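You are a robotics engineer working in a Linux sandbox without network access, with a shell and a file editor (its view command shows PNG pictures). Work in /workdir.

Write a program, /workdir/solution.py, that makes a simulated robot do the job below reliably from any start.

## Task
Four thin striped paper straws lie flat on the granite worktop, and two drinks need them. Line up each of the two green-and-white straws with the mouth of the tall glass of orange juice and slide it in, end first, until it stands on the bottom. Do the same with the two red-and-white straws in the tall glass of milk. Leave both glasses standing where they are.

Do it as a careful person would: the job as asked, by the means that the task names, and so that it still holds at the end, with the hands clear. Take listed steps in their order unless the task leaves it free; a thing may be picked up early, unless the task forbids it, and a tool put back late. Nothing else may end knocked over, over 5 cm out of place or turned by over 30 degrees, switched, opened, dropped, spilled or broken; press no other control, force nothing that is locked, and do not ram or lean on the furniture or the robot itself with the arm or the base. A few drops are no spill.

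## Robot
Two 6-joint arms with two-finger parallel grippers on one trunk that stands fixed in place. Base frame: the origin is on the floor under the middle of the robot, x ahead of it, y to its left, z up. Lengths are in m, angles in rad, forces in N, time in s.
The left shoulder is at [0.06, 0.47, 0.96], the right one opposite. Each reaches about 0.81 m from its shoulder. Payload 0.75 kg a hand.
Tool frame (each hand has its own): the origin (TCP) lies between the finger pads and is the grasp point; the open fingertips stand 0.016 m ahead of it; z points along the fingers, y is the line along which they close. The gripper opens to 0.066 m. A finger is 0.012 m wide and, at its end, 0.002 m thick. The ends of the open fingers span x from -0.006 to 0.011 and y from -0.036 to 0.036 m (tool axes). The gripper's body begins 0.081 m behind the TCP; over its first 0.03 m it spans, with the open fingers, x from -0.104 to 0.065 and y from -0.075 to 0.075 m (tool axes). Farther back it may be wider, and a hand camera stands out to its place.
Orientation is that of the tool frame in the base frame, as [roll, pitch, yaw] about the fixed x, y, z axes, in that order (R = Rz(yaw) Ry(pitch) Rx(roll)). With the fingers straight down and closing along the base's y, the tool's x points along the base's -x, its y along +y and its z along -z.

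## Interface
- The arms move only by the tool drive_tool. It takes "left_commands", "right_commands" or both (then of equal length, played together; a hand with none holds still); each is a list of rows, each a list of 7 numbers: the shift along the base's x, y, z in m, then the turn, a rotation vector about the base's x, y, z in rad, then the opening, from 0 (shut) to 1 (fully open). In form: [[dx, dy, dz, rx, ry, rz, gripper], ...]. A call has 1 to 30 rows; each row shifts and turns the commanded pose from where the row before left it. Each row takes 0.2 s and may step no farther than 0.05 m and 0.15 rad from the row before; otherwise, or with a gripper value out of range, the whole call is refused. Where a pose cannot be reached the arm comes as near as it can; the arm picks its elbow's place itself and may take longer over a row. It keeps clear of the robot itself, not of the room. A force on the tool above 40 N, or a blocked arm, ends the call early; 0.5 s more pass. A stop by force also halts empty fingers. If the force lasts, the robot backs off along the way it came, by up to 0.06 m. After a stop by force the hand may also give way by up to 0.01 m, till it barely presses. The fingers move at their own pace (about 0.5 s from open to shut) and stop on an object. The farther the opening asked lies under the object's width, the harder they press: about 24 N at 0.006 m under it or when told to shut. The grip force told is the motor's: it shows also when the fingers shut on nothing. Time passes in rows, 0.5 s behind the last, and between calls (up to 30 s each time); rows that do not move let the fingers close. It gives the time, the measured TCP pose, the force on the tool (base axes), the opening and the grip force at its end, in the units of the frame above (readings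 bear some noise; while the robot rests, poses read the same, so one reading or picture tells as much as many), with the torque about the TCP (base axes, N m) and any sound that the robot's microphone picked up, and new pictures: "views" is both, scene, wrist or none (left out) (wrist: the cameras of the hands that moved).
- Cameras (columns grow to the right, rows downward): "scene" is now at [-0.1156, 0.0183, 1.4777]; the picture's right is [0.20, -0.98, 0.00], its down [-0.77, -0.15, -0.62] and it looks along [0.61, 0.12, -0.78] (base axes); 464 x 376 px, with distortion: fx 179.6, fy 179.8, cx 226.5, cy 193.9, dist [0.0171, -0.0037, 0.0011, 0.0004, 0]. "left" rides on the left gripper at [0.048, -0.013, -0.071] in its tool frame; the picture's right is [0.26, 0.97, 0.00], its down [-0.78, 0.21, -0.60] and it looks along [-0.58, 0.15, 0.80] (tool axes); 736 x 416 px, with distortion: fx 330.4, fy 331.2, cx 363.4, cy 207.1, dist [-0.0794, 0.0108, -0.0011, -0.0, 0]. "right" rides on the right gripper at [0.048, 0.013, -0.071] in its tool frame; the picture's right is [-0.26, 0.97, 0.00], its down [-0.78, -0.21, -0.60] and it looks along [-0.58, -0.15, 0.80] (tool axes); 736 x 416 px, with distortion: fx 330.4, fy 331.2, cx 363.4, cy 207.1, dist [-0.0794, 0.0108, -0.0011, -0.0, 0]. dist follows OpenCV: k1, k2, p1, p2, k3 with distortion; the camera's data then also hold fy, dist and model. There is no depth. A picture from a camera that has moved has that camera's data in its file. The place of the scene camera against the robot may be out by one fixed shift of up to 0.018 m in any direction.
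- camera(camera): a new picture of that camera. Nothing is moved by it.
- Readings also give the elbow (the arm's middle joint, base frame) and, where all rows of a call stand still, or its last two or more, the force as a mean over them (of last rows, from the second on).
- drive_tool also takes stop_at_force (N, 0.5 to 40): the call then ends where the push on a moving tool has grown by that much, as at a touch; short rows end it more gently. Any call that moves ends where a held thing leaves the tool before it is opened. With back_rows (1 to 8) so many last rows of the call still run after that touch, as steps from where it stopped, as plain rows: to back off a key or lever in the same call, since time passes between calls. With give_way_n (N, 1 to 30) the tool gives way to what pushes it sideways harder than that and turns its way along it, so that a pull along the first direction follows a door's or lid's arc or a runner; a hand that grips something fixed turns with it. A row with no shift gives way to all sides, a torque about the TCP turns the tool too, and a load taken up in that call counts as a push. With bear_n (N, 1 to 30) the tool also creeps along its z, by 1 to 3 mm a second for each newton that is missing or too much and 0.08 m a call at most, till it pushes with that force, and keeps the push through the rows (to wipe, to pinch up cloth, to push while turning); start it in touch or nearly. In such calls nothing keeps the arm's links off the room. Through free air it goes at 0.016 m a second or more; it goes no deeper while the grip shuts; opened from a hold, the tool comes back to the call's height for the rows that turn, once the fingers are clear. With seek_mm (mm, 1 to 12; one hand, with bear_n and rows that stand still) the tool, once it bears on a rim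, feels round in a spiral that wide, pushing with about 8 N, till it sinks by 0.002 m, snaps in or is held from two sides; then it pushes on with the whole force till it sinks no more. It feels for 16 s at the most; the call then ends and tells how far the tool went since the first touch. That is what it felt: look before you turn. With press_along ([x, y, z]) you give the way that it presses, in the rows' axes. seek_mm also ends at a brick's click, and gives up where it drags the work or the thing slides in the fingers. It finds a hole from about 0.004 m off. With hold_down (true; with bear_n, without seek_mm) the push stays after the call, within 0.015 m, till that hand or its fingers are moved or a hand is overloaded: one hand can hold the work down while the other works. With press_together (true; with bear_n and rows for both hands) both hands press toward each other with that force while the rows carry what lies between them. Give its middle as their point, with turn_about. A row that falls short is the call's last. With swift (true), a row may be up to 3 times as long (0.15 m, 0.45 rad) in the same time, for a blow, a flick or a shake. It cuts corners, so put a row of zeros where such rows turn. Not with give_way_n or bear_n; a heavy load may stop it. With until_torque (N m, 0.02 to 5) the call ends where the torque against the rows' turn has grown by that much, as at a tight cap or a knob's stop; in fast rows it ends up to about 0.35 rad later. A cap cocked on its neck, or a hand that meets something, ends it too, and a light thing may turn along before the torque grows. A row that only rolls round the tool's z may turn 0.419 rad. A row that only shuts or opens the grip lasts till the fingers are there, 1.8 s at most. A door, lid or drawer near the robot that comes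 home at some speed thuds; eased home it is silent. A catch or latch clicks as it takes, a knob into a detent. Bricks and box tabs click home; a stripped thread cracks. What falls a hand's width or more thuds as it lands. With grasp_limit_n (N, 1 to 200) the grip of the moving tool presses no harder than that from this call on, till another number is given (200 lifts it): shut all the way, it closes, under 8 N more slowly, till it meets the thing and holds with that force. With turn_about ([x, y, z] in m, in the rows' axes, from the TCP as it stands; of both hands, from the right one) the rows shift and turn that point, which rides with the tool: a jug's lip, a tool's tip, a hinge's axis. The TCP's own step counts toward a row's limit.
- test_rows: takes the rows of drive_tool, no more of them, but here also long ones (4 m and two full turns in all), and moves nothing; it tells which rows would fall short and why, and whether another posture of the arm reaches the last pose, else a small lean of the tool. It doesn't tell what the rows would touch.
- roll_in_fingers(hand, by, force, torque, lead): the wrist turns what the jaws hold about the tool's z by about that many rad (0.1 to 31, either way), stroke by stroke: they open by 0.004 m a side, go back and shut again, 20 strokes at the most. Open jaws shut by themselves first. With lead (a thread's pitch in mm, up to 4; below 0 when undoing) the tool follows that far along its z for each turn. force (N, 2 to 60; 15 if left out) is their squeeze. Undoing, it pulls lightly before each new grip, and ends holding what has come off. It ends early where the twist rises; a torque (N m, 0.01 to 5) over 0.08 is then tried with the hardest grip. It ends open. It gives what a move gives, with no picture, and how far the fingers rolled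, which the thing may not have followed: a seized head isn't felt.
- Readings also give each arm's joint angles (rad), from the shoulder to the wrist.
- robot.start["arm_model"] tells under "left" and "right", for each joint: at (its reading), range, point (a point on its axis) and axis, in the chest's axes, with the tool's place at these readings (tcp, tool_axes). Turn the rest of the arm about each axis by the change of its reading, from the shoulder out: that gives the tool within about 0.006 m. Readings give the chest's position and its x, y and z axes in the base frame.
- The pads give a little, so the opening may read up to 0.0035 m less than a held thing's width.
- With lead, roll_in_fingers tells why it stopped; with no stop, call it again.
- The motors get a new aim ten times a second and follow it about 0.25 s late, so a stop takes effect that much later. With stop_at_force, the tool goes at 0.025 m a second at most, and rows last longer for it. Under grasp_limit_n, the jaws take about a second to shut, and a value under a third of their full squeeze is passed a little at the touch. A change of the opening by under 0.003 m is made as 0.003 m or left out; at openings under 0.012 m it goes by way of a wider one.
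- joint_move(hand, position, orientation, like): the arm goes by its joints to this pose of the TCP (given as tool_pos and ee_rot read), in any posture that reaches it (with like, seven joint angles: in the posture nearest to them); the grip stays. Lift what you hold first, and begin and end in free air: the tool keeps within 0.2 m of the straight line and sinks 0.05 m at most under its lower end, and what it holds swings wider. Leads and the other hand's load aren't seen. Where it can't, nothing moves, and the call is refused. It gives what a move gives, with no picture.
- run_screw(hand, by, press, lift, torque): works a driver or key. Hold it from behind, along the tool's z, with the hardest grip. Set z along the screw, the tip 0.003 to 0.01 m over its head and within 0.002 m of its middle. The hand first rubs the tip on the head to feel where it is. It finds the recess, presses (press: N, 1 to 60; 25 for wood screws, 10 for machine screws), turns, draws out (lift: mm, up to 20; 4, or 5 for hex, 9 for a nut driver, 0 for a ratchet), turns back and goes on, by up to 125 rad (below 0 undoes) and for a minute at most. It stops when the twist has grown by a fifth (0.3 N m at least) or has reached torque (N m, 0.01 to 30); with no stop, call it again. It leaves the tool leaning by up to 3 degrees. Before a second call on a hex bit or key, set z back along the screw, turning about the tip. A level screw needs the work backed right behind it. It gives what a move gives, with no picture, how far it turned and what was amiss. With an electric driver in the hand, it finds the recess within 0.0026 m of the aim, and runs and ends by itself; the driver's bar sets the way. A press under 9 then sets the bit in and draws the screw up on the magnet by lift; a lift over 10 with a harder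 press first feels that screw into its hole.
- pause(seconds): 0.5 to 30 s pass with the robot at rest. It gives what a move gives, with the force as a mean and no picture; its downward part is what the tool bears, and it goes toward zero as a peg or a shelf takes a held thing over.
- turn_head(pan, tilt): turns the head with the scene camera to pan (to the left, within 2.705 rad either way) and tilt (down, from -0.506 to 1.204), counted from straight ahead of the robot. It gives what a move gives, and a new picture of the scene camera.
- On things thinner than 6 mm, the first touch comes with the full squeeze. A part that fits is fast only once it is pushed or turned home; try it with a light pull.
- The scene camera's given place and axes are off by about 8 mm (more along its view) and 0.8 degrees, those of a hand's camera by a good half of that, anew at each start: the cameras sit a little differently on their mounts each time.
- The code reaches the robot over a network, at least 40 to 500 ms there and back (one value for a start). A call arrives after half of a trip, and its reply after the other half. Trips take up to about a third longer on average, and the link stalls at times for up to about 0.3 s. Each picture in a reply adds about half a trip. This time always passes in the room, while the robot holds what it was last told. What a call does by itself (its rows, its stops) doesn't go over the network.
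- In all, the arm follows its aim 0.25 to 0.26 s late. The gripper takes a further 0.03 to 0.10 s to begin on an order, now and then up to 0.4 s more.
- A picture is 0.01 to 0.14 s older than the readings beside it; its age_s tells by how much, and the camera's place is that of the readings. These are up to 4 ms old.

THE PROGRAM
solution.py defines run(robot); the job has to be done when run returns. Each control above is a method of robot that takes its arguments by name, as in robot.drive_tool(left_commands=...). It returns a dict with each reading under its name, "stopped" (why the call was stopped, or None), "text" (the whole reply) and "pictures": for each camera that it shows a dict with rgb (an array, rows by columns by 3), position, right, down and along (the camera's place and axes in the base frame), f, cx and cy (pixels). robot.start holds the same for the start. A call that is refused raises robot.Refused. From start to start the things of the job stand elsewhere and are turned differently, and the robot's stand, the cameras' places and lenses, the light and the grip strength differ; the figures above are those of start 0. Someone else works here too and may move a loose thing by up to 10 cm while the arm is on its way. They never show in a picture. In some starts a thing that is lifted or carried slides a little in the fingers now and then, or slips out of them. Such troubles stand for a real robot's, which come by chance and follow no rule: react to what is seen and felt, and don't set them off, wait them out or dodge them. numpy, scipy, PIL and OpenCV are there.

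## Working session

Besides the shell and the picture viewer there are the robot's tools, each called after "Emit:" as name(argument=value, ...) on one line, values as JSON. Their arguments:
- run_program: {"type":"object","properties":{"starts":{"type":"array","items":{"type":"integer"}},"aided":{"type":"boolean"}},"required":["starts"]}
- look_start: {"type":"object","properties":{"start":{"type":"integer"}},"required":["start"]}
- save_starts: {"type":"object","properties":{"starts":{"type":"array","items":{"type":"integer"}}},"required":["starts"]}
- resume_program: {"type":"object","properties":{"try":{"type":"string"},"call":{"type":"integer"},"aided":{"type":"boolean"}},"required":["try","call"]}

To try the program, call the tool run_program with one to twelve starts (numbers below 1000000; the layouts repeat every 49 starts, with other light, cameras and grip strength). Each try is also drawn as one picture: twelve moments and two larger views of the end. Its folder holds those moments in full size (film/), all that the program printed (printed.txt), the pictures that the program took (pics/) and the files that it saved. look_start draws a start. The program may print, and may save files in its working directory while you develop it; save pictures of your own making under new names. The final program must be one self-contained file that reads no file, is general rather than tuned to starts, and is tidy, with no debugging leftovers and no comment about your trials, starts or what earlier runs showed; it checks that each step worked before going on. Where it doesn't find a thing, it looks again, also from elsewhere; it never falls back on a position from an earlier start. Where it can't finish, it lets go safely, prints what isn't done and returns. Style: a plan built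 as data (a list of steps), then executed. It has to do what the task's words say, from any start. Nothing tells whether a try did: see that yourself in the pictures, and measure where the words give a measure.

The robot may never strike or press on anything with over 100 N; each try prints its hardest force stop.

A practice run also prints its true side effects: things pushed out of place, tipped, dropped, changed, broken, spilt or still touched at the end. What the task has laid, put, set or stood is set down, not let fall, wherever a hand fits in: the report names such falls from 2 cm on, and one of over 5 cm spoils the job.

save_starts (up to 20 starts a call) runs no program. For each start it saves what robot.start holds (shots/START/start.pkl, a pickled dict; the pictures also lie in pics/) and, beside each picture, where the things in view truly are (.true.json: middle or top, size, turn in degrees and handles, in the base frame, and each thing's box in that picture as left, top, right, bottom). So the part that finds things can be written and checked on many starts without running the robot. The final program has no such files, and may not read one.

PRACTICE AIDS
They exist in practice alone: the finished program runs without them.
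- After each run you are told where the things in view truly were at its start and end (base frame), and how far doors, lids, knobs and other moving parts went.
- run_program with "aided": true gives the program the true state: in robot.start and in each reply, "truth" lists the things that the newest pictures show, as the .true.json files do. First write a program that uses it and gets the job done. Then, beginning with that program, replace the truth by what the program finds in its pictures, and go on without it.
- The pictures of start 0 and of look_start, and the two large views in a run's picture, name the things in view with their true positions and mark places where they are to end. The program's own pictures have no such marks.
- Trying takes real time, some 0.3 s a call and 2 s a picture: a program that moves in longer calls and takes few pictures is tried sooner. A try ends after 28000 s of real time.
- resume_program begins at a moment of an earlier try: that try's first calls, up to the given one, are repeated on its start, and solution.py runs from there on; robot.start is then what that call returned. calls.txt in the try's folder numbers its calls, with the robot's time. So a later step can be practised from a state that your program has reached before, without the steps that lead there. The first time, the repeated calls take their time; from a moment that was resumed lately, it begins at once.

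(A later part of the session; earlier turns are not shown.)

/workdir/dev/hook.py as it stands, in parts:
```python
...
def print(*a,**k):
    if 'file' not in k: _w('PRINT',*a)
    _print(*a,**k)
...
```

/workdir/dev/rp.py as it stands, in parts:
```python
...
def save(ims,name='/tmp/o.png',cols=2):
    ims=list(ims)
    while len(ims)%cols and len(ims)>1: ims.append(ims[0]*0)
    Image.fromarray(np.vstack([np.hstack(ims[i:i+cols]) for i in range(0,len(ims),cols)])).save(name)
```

Emit:
run_program(starts=[412,413,414,415,416,417,418,419,420,421,422,423], aided=false)

```text
start 412: the program ran to its end; ended at 406 s after 280 calls; force stops 0; side effects: none; picture: runs/049_start412/film.png
truly, at the start (base frame, m): paper straw middle [0.512, 0.17, 0.903], turned -91.0 degrees; glass top [0.665, 0.114, 0.914], turned -63.0 degrees; paper straw middle [0.436, 0.122, 0.903], turned -69.0 degrees; paper straw middle [0.385, -0.204, 0.903], turned -69.0 degrees; glass top [0.486, -0.069, 0.914], turned 90.0 degrees; paper straw middle [0.539, -0.283, 0.903], turned 62.0 degrees; tall glass middle [0.486, -0.069, 0.975], turned 90.0 degrees; top island storage unit drawer middle [0.552, -0.12, 0.78], slid to 0.0 (shut 0.0, open 0.475)
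truly, at the end (base frame, m): paper straw middle [0.682, 0.11, 1.011], turned 168.0 degrees; glass top [0.665, 0.114, 0.914], turned -63.0 degrees; paper straw middle [0.651, 0.122, 1.01], turned -69.0 degrees; paper straw middle [0.495, -0.055, 1.011], turned 60.0 degrees; glass top [0.486, -0.069, 0.914], turned 90.0 degrees; paper straw middle [0.49, -0.082, 1.009], turned -45.0 degrees
truly, parts that move: top island storage unit drawer slides from 0 (shut) to 475 (open) mm: 0 at the start, 0 to 0 on the way, 0 at the end; dial turns from 0 (shut) to 355 (open) degrees: 0 at the start, 0 to 0 on the way, 0 at the end; kitchen scale tare button slides from 0 (shut) to 2 (open) mm: -0 at the start, -0 to -0 on the way, -0 at the end; peeler swivel turns from -30 (shut) to 30 (open) degrees: 18.7 at the start, 18.7 to 18.7 on the way, 18.7 at the end; right island crockery cupboard door turns from 0 (shut) to 108 (open) degrees: 0 at the start, 0 to 0 on the way, 0 at the end; second island storage unit drawer slides from 0 (shut) to 475 (open) mm: 0 at the start, 0 to 0 on the way, 0 at the end; third island storage unit drawer slides from 0 (shut) to 475 (open) mm: 0 at the start, 0 to 0 on the way, 0 at the end

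start 413: the program ran to its end; ended at 483 s after 349 calls; force stops 0; side effects: none; picture: runs/049_start413/film.png
truly, at the start (base frame, m): paper straw middle [0.514, 0.031, 0.903], turned 4.0 degrees; glass top [0.636, -0.097, 0.914], turned -30.0 degrees; paper straw middle [0.325, 0.118, 0.903], turned 76.0 degrees; paper straw middle [0.347, -0.122, 0.903], turned 88.0 degrees; glass top [0.434, -0.08, 0.914], turned -132.0 degrees; paper straw middle [0.583, -0.308, 0.903], turned -170.0 degrees; tall glass middle [0.434, -0.08, 0.975], turned -132.0 degrees; tall glass middle [0.636, -0.097, 0.975], turned -30.0 degrees; top island storage unit drawer middle [0.502, -0.22, 0.78], slid to 0.0 (shut 0.0, open 0.475); dial middle [0.61, -0.43, 0.948], turned to 0.0 degrees (shut 0.0, open 355.0); kitchen timer middle [0.61, -0.43, 0.917], turned -80.0 degrees
truly, at the end (base frame, m): paper straw middle [0.618, -0.095, 1.013], turned 30.0 degrees; glass top [0.636, -0.097, 0.914], turned -30.0 degrees; paper straw middle [0.646, -0.082, 1.011], turned -118.0 degrees; paper straw middle [0.418, -0.089, 1.011], turned 3.0 degrees; glass top [0.434, -0.08, 0.914], turned -132.0 degrees; paper straw middle [0.446, -0.068, 1.011], turned 31.0 degrees
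truly, parts that move: top island storage unit drawer slides from 0 (shut) to 475 (open) mm: 0 at the start, 0 to 0 on the way, 0 at the end; dial turns from 0 (shut) to 355 (open) degrees: 0 at the start, 0 to 0 on the way, 0 at the end; kitchen scale tare button slides from 0 (shut) to 2 (open) mm: -0 at the start, -0 to -0 on the way, -0 at the end; second island storage unit drawer slides from 0 (shut) to 475 (open) mm: 0 at the start, 0 to 0 on the way, 0 at the end; right island crockery cupboard door turns from 0 (shut) to 108 (open) degrees: 0 at the start, 0 to 0 on the way, 0 at the end; peeler swivel turns from -30 (shut) to 30 (open) degrees: 18.7 at the start, 18.7 to 18.7 on the way, 18.7 at the end; third island storage unit drawer slides from 0 (shut) to 475 (open) mm: 0 at the start, 0 to 0 on the way, 0 at the end

start 414: the program ran to its end; ended at 510 s after 322 calls; force stops 0; side effects: none; picture: runs/049_start414/film.png
truly, at the start (base frame, m): paper straw middle [0.48, 0.318, 0.903], turned -97.0 degrees; glass top [0.62, 0.219, 0.914], turned 106.0 degrees; paper straw middle [0.406, 0.313, 0.903], turned -94.0 degrees; paper straw middle [0.401, 0.006, 0.903], turned -69.0 degrees; glass top [0.586, 0.051, 0.914], turned -117.0 degrees; paper straw middle [0.614, -0.157, 0.903], turned 133.0 degrees; tall glass middle [0.62, 0.219, 0.975], turned 106.0 degrees; tall glass middle [0.586, 0.051, 0.975], turned -117.0 degrees; top island storage unit drawer middle [0.502, -0.07, 0.78], slid to 0.0 (shut 0.0, open 0.475); dial middle [0.61, -0.28, 0.948], turned to 0.0 degrees (shut 0.0, open 355.0); banana peel middle [0.682, 0.534, 0.936], turned -90.0 degrees; kitchen timer middle [0.61, -0.28, 0.917], turned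 -80.0 degrees; foot end of the peeled banana middle [0.688, 0.491, 0.942], turned 104.0 degrees
truly, at the end (base frame, m): paper straw middle [0.633, 0.21, 1.01], turned -29.0 degrees; glass top [0.62, 0.219, 0.914], turned 106.0 degrees; paper straw middle [0.604, 0.226, 1.011], turned -171.0 degrees; paper straw middle [0.603, 0.047, 1.011], turned 173.0 degrees; glass top [0.586, 0.051, 0.914], turned -117.0 degrees; paper straw middle [0.572, 0.046, 1.009], turned -122.0 degrees
truly, parts that move: top island storage unit drawer slides from 0 (shut) to 475 (open) mm: 0 at the start, 0 to 0 on the way, 0 at the end; dial turns from 0 (shut) to 355 (open) degrees: 0 at the start, 0 to 0 on the way, 0 at the end; kitchen scale tare button slides from 0 (shut) to 2 (open) mm: -0 at the start, -0 to -0 on the way, -0 at the end; peeler swivel turns from -30 (shut) to 30 (open) degrees: 18.7 at the start, 18.7 to 18.7 on the way, 18.7 at the end; second island storage unit drawer slides from 0 (shut) to 475 (open) mm: 0 at the start, 0 to 0 on the way, 0 at the end; third island storage unit drawer slides from 0 (shut) to 475 (open) mm: 0 at the start, 0 to 0 on the way, 0 at the end

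start 415: the program ran to its end; ended at 383 s after 284 calls; force stops 0; side effects: none; picture: runs/049_start415/film.png
truly, at the start (base frame, m): paper straw middle [0.5, 0.25, 0.903], turned -90.0 degrees; glass top [0.52, -0.01, 0.914], turned -61.0 degrees; paper straw middle [0.352, 0.28, 0.903], turned -163.0 degrees; paper straw middle [0.387, 0.012, 0.903], turned 81.0 degrees; glass top [0.658, -0.06, 0.914], turned 177.0 degrees; paper straw middle [0.406, -0.248, 0.903], turned 10.0 degrees; tall glass middle [0.52, -0.01, 0.975], turned -61.0 degrees; top island storage unit drawer middle [0.502, -0.12, 0.78], slid to 0.0 (shut 0.0, open 0.475); tall glass middle [0.658, -0.06, 0.975], turned 177.0 degrees; dial middle [0.61, -0.33, 0.948], turned to 0.0 degrees (shut 0.0, open 355.0); top island utensil unit drawer middle [0.502, 0.98, 0.78], slid to 0.0 (shut 0.0, open 0.475); kitchen timer middle [0.61, -0.33, 0.917], turned -80.0 degrees
truly, at the end (base frame, m): paper straw middle [0.534, -0.017, 1.01], turned -27.0 degrees; glass top [0.52, -0.01, 0.914], turned -61.0 degrees; paper straw middle [0.509, 0.002, 1.01], turned 95.0 degrees; paper straw middle [0.648, -0.075, 1.011], turned 25.0 degrees; glass top [0.658, -0.06, 0.914], turned 177.0 degrees; paper straw middle [0.67, -0.047, 1.011], turned -141.0 degrees
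truly, parts that move: top island storage unit drawer slides from 0 (shut) to 475 (open) mm: 0 at the start, 0 to 0 on the way, 0 at the end; dial turns from 0 (shut) to 355 (open) degrees: 0 at the start, 0 to 0 on the way, 0 at the end; top island utensil unit drawer slides from 0 (shut) to 475 (open) mm: 0 at the start, 0 to 0 on the way, 0 at the end; kitchen scale tare button slides from 0 (shut) to 2 (open) mm: -0 at the start, -0 to -0 on the way, -0 at the end; peeler swivel turns from -30 (shut) to 30 (open) degrees: 18.7 at the start, 18.7 to 18.7 on the way, 18.7 at the end; right island crockery cupboard door turns from 0 (shut) to 108 (open) degrees: 0 at the start, 0 to 0 on the way, 0 at the end; second island storage unit drawer slides from 0 (shut) to 475 (open) mm: 0 at the start, 0 to 0 on the way, 0 at the end; third island storage unit drawer slides from 0 (shut) to 475 (open) mm: 0 at the start, 0 to 0 on the way, 0 at the end

start 416: the program ran to its end; ended at 414 s after 277 calls; force stops 0; side effects: none; picture: runs/049_start416/film.png
truly, at the start (base frame, m): paper straw middle [0.377, 0.263, 0.903], turned -91.0 degrees; glass top [0.608, 0.106, 0.914], turned -13.0 degrees; paper straw middle [0.301, 0.191, 0.903], turned 110.0 degrees; paper straw middle [0.529, -0.099, 0.903], turned 179.0 degrees; glass top [0.638, -0.026, 0.914], turned -83.0 degrees; paper straw middle [0.576, -0.149, 0.903], turned -176.0 degrees; tall glass middle [0.608, 0.106, 0.975], turned -13.0 degrees; top island storage unit drawer middle [0.502, -0.07, 0.78], slid to 0.0 (shut 0.0, open 0.475); tall glass middle [0.638, -0.026, 0.975], turned -83.0 degrees; dial middle [0.61, -0.28, 0.948], turned to 0.0 degrees (shut 0.0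, open 355.0); kitchen timer middle [0.61, -0.28, 0.917], turned -80.0 degrees
truly, at the end (base frame, m): paper straw middle [0.6, 0.094, 1.009], turned -104.0 degrees; glass top [0.608, 0.106, 0.914], turned -13.0 degrees; paper straw middle [0.625, 0.104, 1.011], turned 1.0 degrees; paper straw middle [0.645, -0.012, 1.011], turned 55.0 degrees; glass top [0.638, -0.026, 0.914], turned -83.0 degrees; paper straw middle [0.625, -0.035, 1.01], turned -177.0 degrees
truly, parts that move: top island storage unit drawer slides from 0 (shut) to 475 (open) mm: 0 at the start, 0 to 0 on the way, 0 at the end; dial turns from 0 (shut) to 355 (open) degrees: 0 at the start, 0 to 0 on the way, 0 at the end; kitchen scale tare button slides from 0 (shut) to 2 (open) mm: -0 at the start, -0 to -0 on the way, -0 at the end; right island crockery cupboard door turns from 0 (shut) to 108 (open) degrees: 0 at the start, 0 to 0 on the way, 0 at the end; second island storage unit drawer slides from 0 (shut) to 475 (open) mm: 0 at the start, 0 to 0 on the way, 0 at the end

start 417: the program ran to its end; ended at 512 s after 300 calls; force stops 0; side effects: none; picture: runs/049_start417/film.png
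truly, at the start (base frame, m): paper straw middle [0.6, 0.183, 0.903], turned 174.0 degrees; glass top [0.643, 0.059, 0.914], turned -124.0 degrees; paper straw middle [0.347, 0.177, 0.903], turned -111.0 degrees; paper straw middle [0.492, -0.155, 0.903], turned -139.0 degrees; glass top [0.658, -0.079, 0.914], turned 79.0 degrees; paper straw middle [0.528, -0.324, 0.903], turned 44.0 degrees; tall glass middle [0.658, -0.079, 0.975], turned 79.0 degrees; top island storage unit drawer middle [0.552, -0.17, 0.78], slid to 0.0 (shut 0.0, open 0.475); dial middle [0.66, -0.38, 0.948], turned to 0.0 degrees (shut 0.0, open 355.0); tall glass middle [0.643, 0.059, 0.975], turned -124.0 degrees; top island utensil unit drawer middle [0.552, 0.93, 0.78], slid to 0.0 (shut 0.0, open 0.475); kitchen timer middle [0.66, -0.38, 0.917], turned -80.0 degrees
truly, at the end (base frame, m): glass top [0.643, 0.059, 0.914], turned -124.0 degrees; paper straw middle [0.659, 0.053, 1.011], turned -17.0 degrees; paper straw middle [0.666, -0.065, 1.011], turned 54.0 degrees; glass top [0.658, -0.079, 0.914], turned 79.0 degrees; paper straw middle [0.645, -0.09, 1.01], turned -178.0 degrees
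truly, parts that move: top island storage unit drawer slides from 0 (shut) to 475 (open) mm: 0 at the start, 0 to 0 on the way, 0 at the end; dial turns from 0 (shut) to 355 (open) degrees: 0 at the start, 0 to 0 on the way, 0 at the end; top island utensil unit drawer slides from 0 (shut) to 475 (open) mm: 0 at the start, 0 to 0 on the way, 0 at the end; kitchen scale tare button slides from 0 (shut) to 2 (open) mm: -0 at the start, -0 to -0 on the way, -0 at the end; right island crockery cupboard door turns from 0 (shut) to 108 (open) degrees: 0 at the start, 0 to 0 on the way, 0 at the end; peeler swivel turns from -30 (shut) to 30 (open) degrees: 18.7 at the start, 18.7 to 18.7 on the way, 18.7 at the end; second island storage unit drawer slides from 0 (shut) to 475 (open) mm: 0 at the start, 0 to 0 on the way, 0 at the end; third island storage unit drawer slides from 0 (shut) to 475 (open) mm: 0 at the start, 0 to 0 on the way, 0 at the end

start 418: the program ran to its end; ended at 428 s after 283 calls; force stops 0; side effects: none; picture: runs/049_start418/film.png
truly, at the start (base frame, m): paper straw middle [0.384, 0.174, 0.903], turned 93.0 degrees; glass top [0.595, 0.07, 0.914], turned -1.0 degrees; paper straw middle [0.38, -0.036, 0.903], turned -17.0 degrees; paper straw middle [0.397, -0.188, 0.903], turned 139.0 degrees; glass top [0.672, -0.173, 0.914], turned -174.0 degrees; paper straw middle [0.46, -0.39, 0.903], turned 129.0 degrees; tall glass middle [0.595, 0.07, 0.975], turned -1.0 degrees; top island storage unit drawer middle [0.502, -0.22, 0.78], slid to 0.0 (shut 0.0, open 0.475); dial middle [0.61, -0.43, 0.948], turned to 0.0 degrees (shut 0.0, open 355.0); tall glass middle [0.672, -0.173, 0.975], turned -174.0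 degrees; kitchen timer middle [0.61, -0.43, 0.917], turned -80.0 degrees
truly, at the end (base frame, m): paper straw middle [0.582, 0.081, 1.01], turned -77.0 degrees; glass top [0.595, 0.07, 0.914], turned -1.0 degrees; paper straw middle [0.609, 0.062, 1.01], turned 140.0 degrees; paper straw middle [0.683, -0.161, 1.011], turned -135.0 degrees; glass top [0.672, -0.173, 0.914], turned -173.0 degrees; paper straw middle [0.657, -0.176, 1.01], turned 166.0 degrees
truly, parts that move: top island storage unit drawer slides from 0 (shut) to 475 (open) mm: 0 at the start, 0 to 0 on the way, 0 at the end; dial turns from 0 (shut) to 355 (open) degrees: 0 at the start, 0 to 0 on the way, 0 at the end; kitchen scale tare button slides from 0 (shut) to 2 (open) mm: -0 at the start, -0 to -0 on the way, -0 at the end; second island storage unit drawer slides from 0 (shut) to 475 (open) mm: 0 at the start, 0 to 0 on the way, 0 at the end; right island crockery cupboard door turns from 0 (shut) to 108 (open) degrees: 0 at the start, 0 to 0 on the way, 0 at the end; peeler swivel turns from -30 (shut) to 30 (open) degrees: 18.7 at the start, 18.7 to 18.7 on the way, 18.7 at the end; third island storage unit drawer slides from 0 (shut) to 475 (open) mm: 0 at the start, 0 to 0 on the way, 0 at the end

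start 419: the program ran to its end; ended at 536 s after 304 calls; force stops 0; side effects: none; picture: runs/049_start419/film.png
truly, at the start (base frame, m): paper straw middle [0.532, 0.154, 0.903], turned -176.0 degrees; glass top [0.469, 0.094, 0.914], turned -169.0 degrees; paper straw middle [0.323, 0.222, 0.903], turned 111.0 degrees; paper straw middle [0.293, -0.123, 0.903], turned 102.0 degrees; glass top [0.512, 0.003, 0.914], turned -170.0 degrees; paper straw middle [0.432, -0.281, 0.903], turned 94.0 degrees; tall glass middle [0.512, 0.003, 0.975], turned -170.0 degrees; tall glass middle [0.469, 0.094, 0.975], turned -169.0 degrees; top island storage unit drawer middle [0.502, -0.12, 0.78], slid to 0.0 (shut 0.0, open 0.475); top island utensil unit drawer middle [0.502, 0.98, 0.78], slid to 0.0 (shut 0.0, open 0.475); dial middle [0.61, -0.33, 0.948], turned to 0.0 degrees (shut 0.0, open 355.0)
truly, at the end (base frame, m): paper straw middle [0.462, 0.106, 1.009], turned -96.0 degrees; glass top [0.469, 0.094, 0.914], turned -168.0 degrees; paper straw middle [0.484, 0.088, 1.011], turned -25.0 degrees; paper straw middle [0.516, 0.018, 1.01], turned -105.0 degrees; glass top [0.512, 0.003, 0.914], turned -170.0 degrees; paper straw middle [0.52, -0.008, 1.009], turned -29.0 degrees
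truly, parts that move: top island storage unit drawer slides from 0 (shut) to 475 (open) mm: 0 at the start, 0 to 0 on the way, 0 at the end; top island utensil unit drawer slides from 0 (shut) to 475 (open) mm: 0 at the start, 0 to 0 on the way, 0 at the end; dial turns from 0 (shut) to 355 (open) degrees: 0 at the start, 0 to 0 on the way, 0 at the end; kitchen scale tare button slides from 0 (shut) to 2 (open) mm: -0 at the start, -0 to -0 on the way, -0 at the end; right island crockery cupboard door turns from 0 (shut) to 108 (open) degrees: 0 at the start, 0 to 0 on the way, 0 at the end; peeler swivel turns from -30 (shut) to 30 (open) degrees: 18.7 at the start, 18.7 to 18.7 on the way, 18.7 at the end; second island storage unit drawer slides from 0 (shut) to 475 (open) mm: 0 at the start, 0 to 0 on the way, 0 at the end; third island storage unit drawer slides from 0 (shut) to 475 (open) mm: 0 at the start, 0 to 0 on the way, 0 at the end

start 420: the program ran to its end; ended at 508 s after 320 calls; force stops 0; side effects: none; picture: runs/049_start420/film.png
truly, at the start (base frame, m): paper straw middle [0.489, 0.232, 0.903], turned -156.0 degrees; glass top [0.414, 0.089, 0.914], turned -156.0 degrees; paper straw middle [0.306, 0.191, 0.903], turned 111.0 degrees; paper straw middle [0.468, -0.005, 0.903], turned -2.0 degrees; glass top [0.616, -0.014, 0.914], turned 101.0 degrees; paper straw middle [0.478, -0.232, 0.903], turned -146.0 degrees; tall glass middle [0.414, 0.089, 0.975], turned -156.0 degrees; tall glass middle [0.616, -0.014, 0.975], turned 101.0 degrees; top island storage unit drawer middle [0.502, -0.12, 0.78], slid to 0.0 (shut 0.0, open 0.475); dial middle [0.61, -0.33, 0.948], turned to 0.0 degrees (shut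 0.0, open 355.0)
truly, at the end (base frame, m): paper straw middle [0.398, 0.085, 1.01], turned 49.0 degrees; glass top [0.414, 0.089, 0.914], turned -156.0 degrees; paper straw middle [0.428, 0.082, 1.01], turned -18.0 degrees; paper straw middle [0.604, -0.023, 1.009], turned 8.0 degrees; glass top [0.616, -0.014, 0.914], turned 101.0 degrees; paper straw middle [0.622, 0.0, 1.01], turned 59.0 degrees
truly, parts that move: top island storage unit drawer slides from 0 (shut) to 475 (open) mm: 0 at the start, 0 to 0 on the way, 0 at the end; dial turns from 0 (shut) to 355 (open) degrees: 0 at the start, 0 to 0 on the way, 0 at the end; kitchen scale tare button slides from 0 (shut) to 2 (open) mm: -0 at the start, -0 to -0 on the way, -0 at the end; right island crockery cupboard door turns from 0 (shut) to 108 (open) degrees: 0 at the start, 0 to 0 on the way, 0 at the end; peeler swivel turns from -30 (shut) to 30 (open) degrees: 18.7 at the start, 18.7 to 18.7 on the way, 18.7 at the end; second island storage unit drawer slides from 0 (shut) to 475 (open) mm: 0 at the start, 0 to 0 on the way, 0 at the end

start 421: the program ran to its end; ended at 618 s after 335 calls; force stops 0; side effects: none; picture: runs/049_start421/film.png
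truly, at the start (base frame, m): paper straw middle [0.539, 0.255, 0.903], turned -103.0 degrees; glass top [0.571, 0.009, 0.914], turned 179.0 degrees; paper straw middle [0.395, 0.057, 0.903], turned -131.0 degrees; paper straw middle [0.443, -0.132, 0.903], turned 156.0 degrees; glass top [0.596, -0.17, 0.914], turned 121.0 degrees; paper straw middle [0.412, -0.268, 0.903], turned 175.0 degrees; tall glass middle [0.596, -0.17, 0.975], turned 121.0 degrees; tall glass middle [0.571, 0.009, 0.975], turned 179.0 degrees; top island storage unit drawer middle [0.552, -0.17, 0.78], slid to 0.0 (shut 0.0, open 0.475); top island utensil unit drawer middle [0.553, 0.93, 0.78], slid to 0.0 (shut 0.0, open 0.475)
truly, at the end (base frame, m): paper straw middle [0.555, 0.012, 1.01], turned 127.0 degrees; glass top [0.571, 0.009, 0.914], turned 179.0 degrees; paper straw middle [0.588, 0.009, 1.011], turned -179.0 degrees; paper straw middle [0.608, -0.159, 1.011], turned 38.0 degrees; glass top [0.596, -0.17, 0.914], turned 121.0 degrees; paper straw middle [0.581, -0.17, 1.01], turned -31.0 degrees
truly, parts that move: top island storage unit drawer slides from 0 (shut) to 475 (open) mm: 0 at the start, 0 to 0 on the way, 0 at the end; top island utensil unit drawer slides from 0 (shut) to 475 (open) mm: 0 at the start, 0 to 0 on the way, 0 at the end; dial turns from 0 (shut) to 355 (open) degrees: 0 at the start, 0 to 0 on the way, 0 at the end; kitchen scale tare button slides from 0 (shut) to 2 (open) mm: -0 at the start, -0 to -0 on the way, -0 at the end; second island storage unit drawer slides from 0 (shut) to 475 (open) mm: 0 at the start, 0 to 0 on the way, 0 at the end; right island crockery cupboard door turns from 0 (shut) to 108 (open) degrees: 0 at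 the start, 0 to 0 on the way, 0 at the end; third island storage unit drawer slides from 0 (shut) to 475 (open) mm: 0 at the start, 0 to 0 on the way, 0 at the end

start 422: the program ran to its end; ended at 393 s after 284 calls; force stops 0; side effects: none; picture: runs/049_start422/film.png
truly, at the start (base frame, m): paper straw middle [0.504, 0.177, 0.903], turned 90.0 degrees; glass top [0.62, 0.13, 0.914], turned 177.0 degrees; paper straw middle [0.308, 0.218, 0.903], turned -64.0 degrees; paper straw middle [0.406, -0.084, 0.903], turned 123.0 degrees; glass top [0.612, 0.039, 0.914], turned -62.0 degrees; paper straw middle [0.441, -0.25, 0.903], turned -26.0 degrees; tall glass middle [0.612, 0.039, 0.975], turned -62.0 degrees; top island storage unit drawer middle [0.502, -0.12, 0.78], slid to 0.0 (shut 0.0, open 0.475); tall glass middle [0.62, 0.13, 0.975], turned 177.0 degrees; dial middle [0.61, -0.33, 0.948], turned to 0.0 degrees (shut 0.0, open 355.0); top island utensil unit drawer middle [0.502, 0.98, 0.78], slid to 0.0 (shut 0.0, open 0.475); kitchen timer middle [0.61, -0.33, 0.917], turned -80.0 degrees
truly, at the end (base frame, m): paper straw middle [0.635, 0.127, 1.01], turned 9.0 degrees; glass top [0.62, 0.13, 0.914], turned 177.0 degrees; paper straw middle [0.601, 0.125, 1.011], turned 47.0 degrees; paper straw middle [0.615, 0.055, 1.011], turned -118.0 degrees; glass top [0.612, 0.039, 0.914], turned -62.0 degrees; paper straw middle [0.599, 0.029, 1.01], turned -165.0 degrees
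truly, parts that move: top island storage unit drawer slides from 0 (shut) to 475 (open) mm: 0 at the start, 0 to 0 on the way, 0 at the end; dial turns from 0 (shut) to 355 (open) degrees: 0 at the start, 0 to 0 on the way, 0 at the end; top island utensil unit drawer slides from 0 (shut) to 475 (open) mm: 0 at the start, 0 to 0 on the way, 0 at the end; kitchen scale tare button slides from 0 (shut) to 2 (open) mm: -0 at the start, -0 to -0 on the way, -0 at the end; peeler swivel turns from -30 (shut) to 30 (open) degrees: 18.7 at the start, 18.7 to 18.7 on the way, 18.7 at the end; right island crockery cupboard door turns from 0 (shut) to 108 (open) degrees: 0 at the start, 0 to 0 on the way, 0 at the end; second island storage unit drawer slides from 0 (shut) to 475 (open) mm: 0 at the start, 0 to 0 on the way, 0 at the end; third island storage unit drawer slides from 0 (shut) to 475 (open) mm: 0 at the start, 0 to 0 on the way, 0 at the end

start 423: the program ran to its end; ended at 430 s after 317 calls; force stops 0; side effects: none; picture: runs/049_start423/film.png
truly, at the start (base frame, m): paper straw middle [0.511, 0.231, 0.903], turned 114.0 degrees; glass top [0.675, 0.147, 0.914], turned 27.0 degrees; paper straw middle [0.515, 0.057, 0.903], turned 39.0 degrees; paper straw middle [0.46, -0.119, 0.903], turned -38.0 degrees; glass top [0.658, -0.026, 0.914], turned -91.0 degrees; paper straw middle [0.596, -0.235, 0.903], turned 11.0 degrees; tall glass middle [0.658, -0.026, 0.975], turned -91.0 degrees
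truly, at the end (base frame, m): paper straw middle [0.69, 0.144, 1.01], turned -10.0 degrees; glass top [0.675, 0.147, 0.914], turned 27.0 degrees; paper straw middle [0.658, 0.151, 1.01], turned -48.0 degrees; paper straw middle [0.665, -0.01, 1.011], turned -128.0 degrees; glass top [0.658, -0.026, 0.914], turned -91.0 degrees; paper straw middle [0.643, -0.032, 1.01], turned -3.0 degrees
truly, parts that move: dial turns from 0 (shut) to 355 (open) degrees: 0 at the start, 0 to 0 on the way, 0 at the end; right island crockery cupboard door turns from 0 (shut) to 108 (open) degrees: 0 at the start, 0 to 0 on the way, 0 at the end; top island storage unit drawer slides from 0 (shut) to 475 (open) mm: 0 at the start, 0 to 0 on the way, 0 at the end; peeler swivel turns from -30 (shut) to 30 (open) degrees: 18.7 at the start, 18.7 to 18.7 on the way, 18.7 at the end; kitchen scale tare button slides from 0 (shut) to 2 (open) mm: -0 at the start, -0 to -0 on the way, -0 at the end; second island storage unit drawer slides from 0 (shut) to 475 (open) mm: 0 at the start, 0 to 0 on the way, 0 at the end
```

```bash
cd /workdir; python - <<'EOF'
from PIL import Image
import numpy as np,glob,os
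rows=[]
for s in (417,413):
    fs=sorted(glob.glob('runs/049_start%d/pics/*.png'%s))[-4:-2];print(fs)
    rows.append(np.hstack([np.array(Image.open(f).convert('RGB')) for f in fs]))
Image.fromarray(np.vstack(rows)).save('/tmp/a.png')
EOF
grep -h TRUE runs/04[13568]_start*/dev.txt | grep -o "'centre': \[[^]]*1\.01[2-9]\].*" | sort | uniq -c | sort -rn | head -20
```

```text
['runs/049_start417/pics/333_left.png', 'runs/049_start417/pics/335_right.png']
['runs/049_start413/pics/380_left.png', 'runs/049_start413/pics/382_right.png']
      2 'centre': [0.678, 0.155, 1.013], 'size': [0.197, 0.006, 0.006], 'yaw': 18.0, 'tilt': 93, 'foot_top_z': [0.915, 1.112]}
      2 'centre': [0.674, 0.143, 1.012], 'size': [0.197, 0.006, 0.006], 'yaw': -19.0, 'tilt': 86, 'foot_top_z': [0.914, 1.111]}
      2 'centre': [0.668, 0.152, 1.012], 'size': [0.197, 0.006, 0.006], 'yaw': 70.0, 'tilt': 85, 'foot_top_z': [0.914, 1.111]}
      2 'centre': [0.667, 0.114, 1.012], 'size': [0.197, 0.006, 0.006], 'yaw': 171.0, 'tilt': 86, 'foot_top_z': [0.914, 1.111]}
      2 'centre': [0.66, 0.108, 1.012], 'size': [0.197, 0.006, 0.006], 'yaw': -85.0, 'tilt': 94, 'foot_top_z': [0.914, 1.11]}
      2 'centre': [0.659, -0.021, 1.012], 'size': [0.197, 0.006, 0.006], 'yaw': -177.0, 'tilt': 86, 'foot_top_z': [0.914, 1.111]}
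      2 'centre': [0.659, -0.021, 1.012], 'size': [0.197, 0.006, 0.006], 'yaw': -166.0, 'tilt': 86, 'foot_top_z': [0.914, 1.111]}
      2 'centre': [0.654, -0.084, 1.012], 'size': [0.197, 0.006, 0.006], 'yaw': -121.0, 'tilt': 85, 'foot_top_z': [0.914, 1.111]}
      2 'centre': [0.652, -0.03, 1.012], 'size': [0.197, 0.006, 0.006], 'yaw': -49.0, 'tilt': 90, 'foot_top_z': [0.914, 1.111]}
      2 'centre': [0.651, -0.091, 1.012], 'size': [0.197, 0.006, 0.006], 'yaw': -14.0, 'tilt': 94, 'foot_top_z': [0.914, 1.111]}
      2 'centre': [0.651, -0.034, 1.012], 'size': [0.197, 0.006, 0.006], 'yaw': -41.0, 'tilt': 91, 'foot_top_z': [0.914, 1.111]}
      2 'centre': [0.649, -0.018, 1.015], 'size': [0.197, 0.006, 0.006], 'yaw': 89.0, 'tilt': 93, 'foot_top_z': [0.917, 1.114]}
      2 'centre': [0.642, -0.081, 1.013], 'size': [0.197, 0.006, 0.006], 'yaw': 137.0, 'tilt': 88, 'foot_top_z': [0.914, 1.111]}
      2 'centre': [0.638, -0.093, 1.012], 'size': [0.197, 0.006, 0.006], 'yaw': -138.0, 'tilt': 86, 'foot_top_z': [0.914, 1.111]}
      2 'centre': [0.636, -0.094, 1.012], 'size': [0.197, 0.006, 0.006], 'yaw': -151.0, 'tilt': 86, 'foot_top_z': [0.914, 1.111]}
      2 'centre': [0.628, -0.101, 1.012], 'size': [0.197, 0.006, 0.006], 'yaw': -50.0, 'tilt': 97, 'foot_top_z': [0.914, 1.11]}
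      2 'centre': [0.627, -0.133, 1.012], 'size': [0.197, 0.006, 0.006], 'yaw': -15.0, 'tilt': 94, 'foot_top_z': [0.914, 1.111]}
      2 'centre': [0.627, -0.121, 1.012], 'size': [0.197, 0.006, 0.006], 'yaw': -138.0, 'tilt': 86, 'foot_top_z': [0.914, 1.111]}
      2 'centre': [0.622, 0.217, 1.012], 'size': [0.197, 0.006, 0.006], 'yaw': 18.0, 'tilt': 85, 'foot_top_z': [0.914, 1.111]}
      2 'centre': [0.62, 0.218, 1.012], 'size': [0.197, 0.006, 0.006], 'yaw': -36.0, 'tilt': 85, 'foot_top_z': [0.914, 1.111]}
```

View /tmp/a.png

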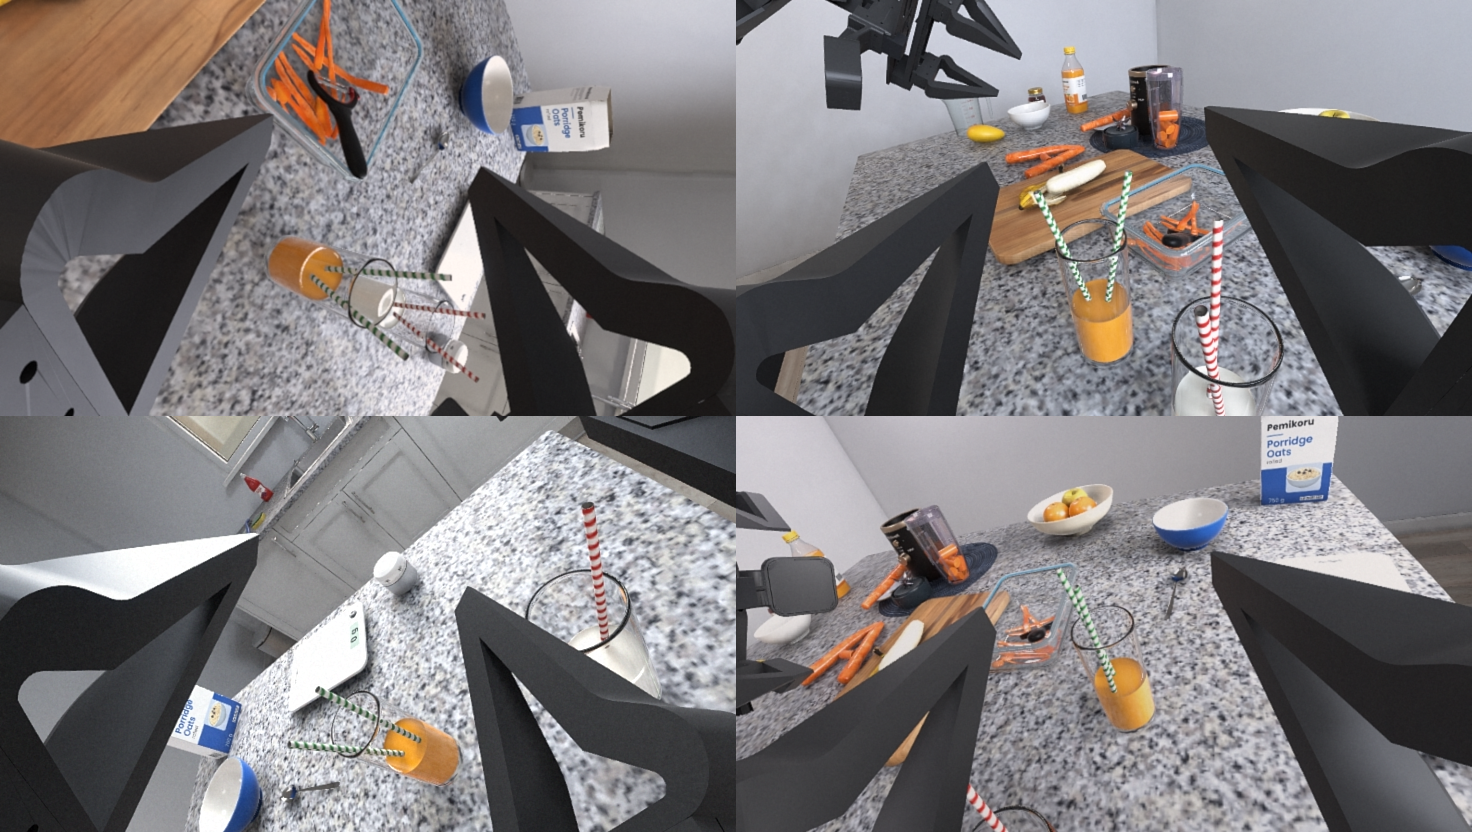

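```bash
cd /workdir && md5sum solution.py dev/final_v3.py && wc -l solution.py && ls runs | tail -5 && python3 -c "import ast;ast.parse(open('solution.py').read());print('ok')"
```

```text
9c44579890ae770c3e00e4dec1eb7f5b  solution.py
9c44579890ae770c3e00e4dec1eb7f5b  dev/final_v3.py
1635 solution.py
049_start419
049_start420
049_start421
049_start422
049_start423
ok
```

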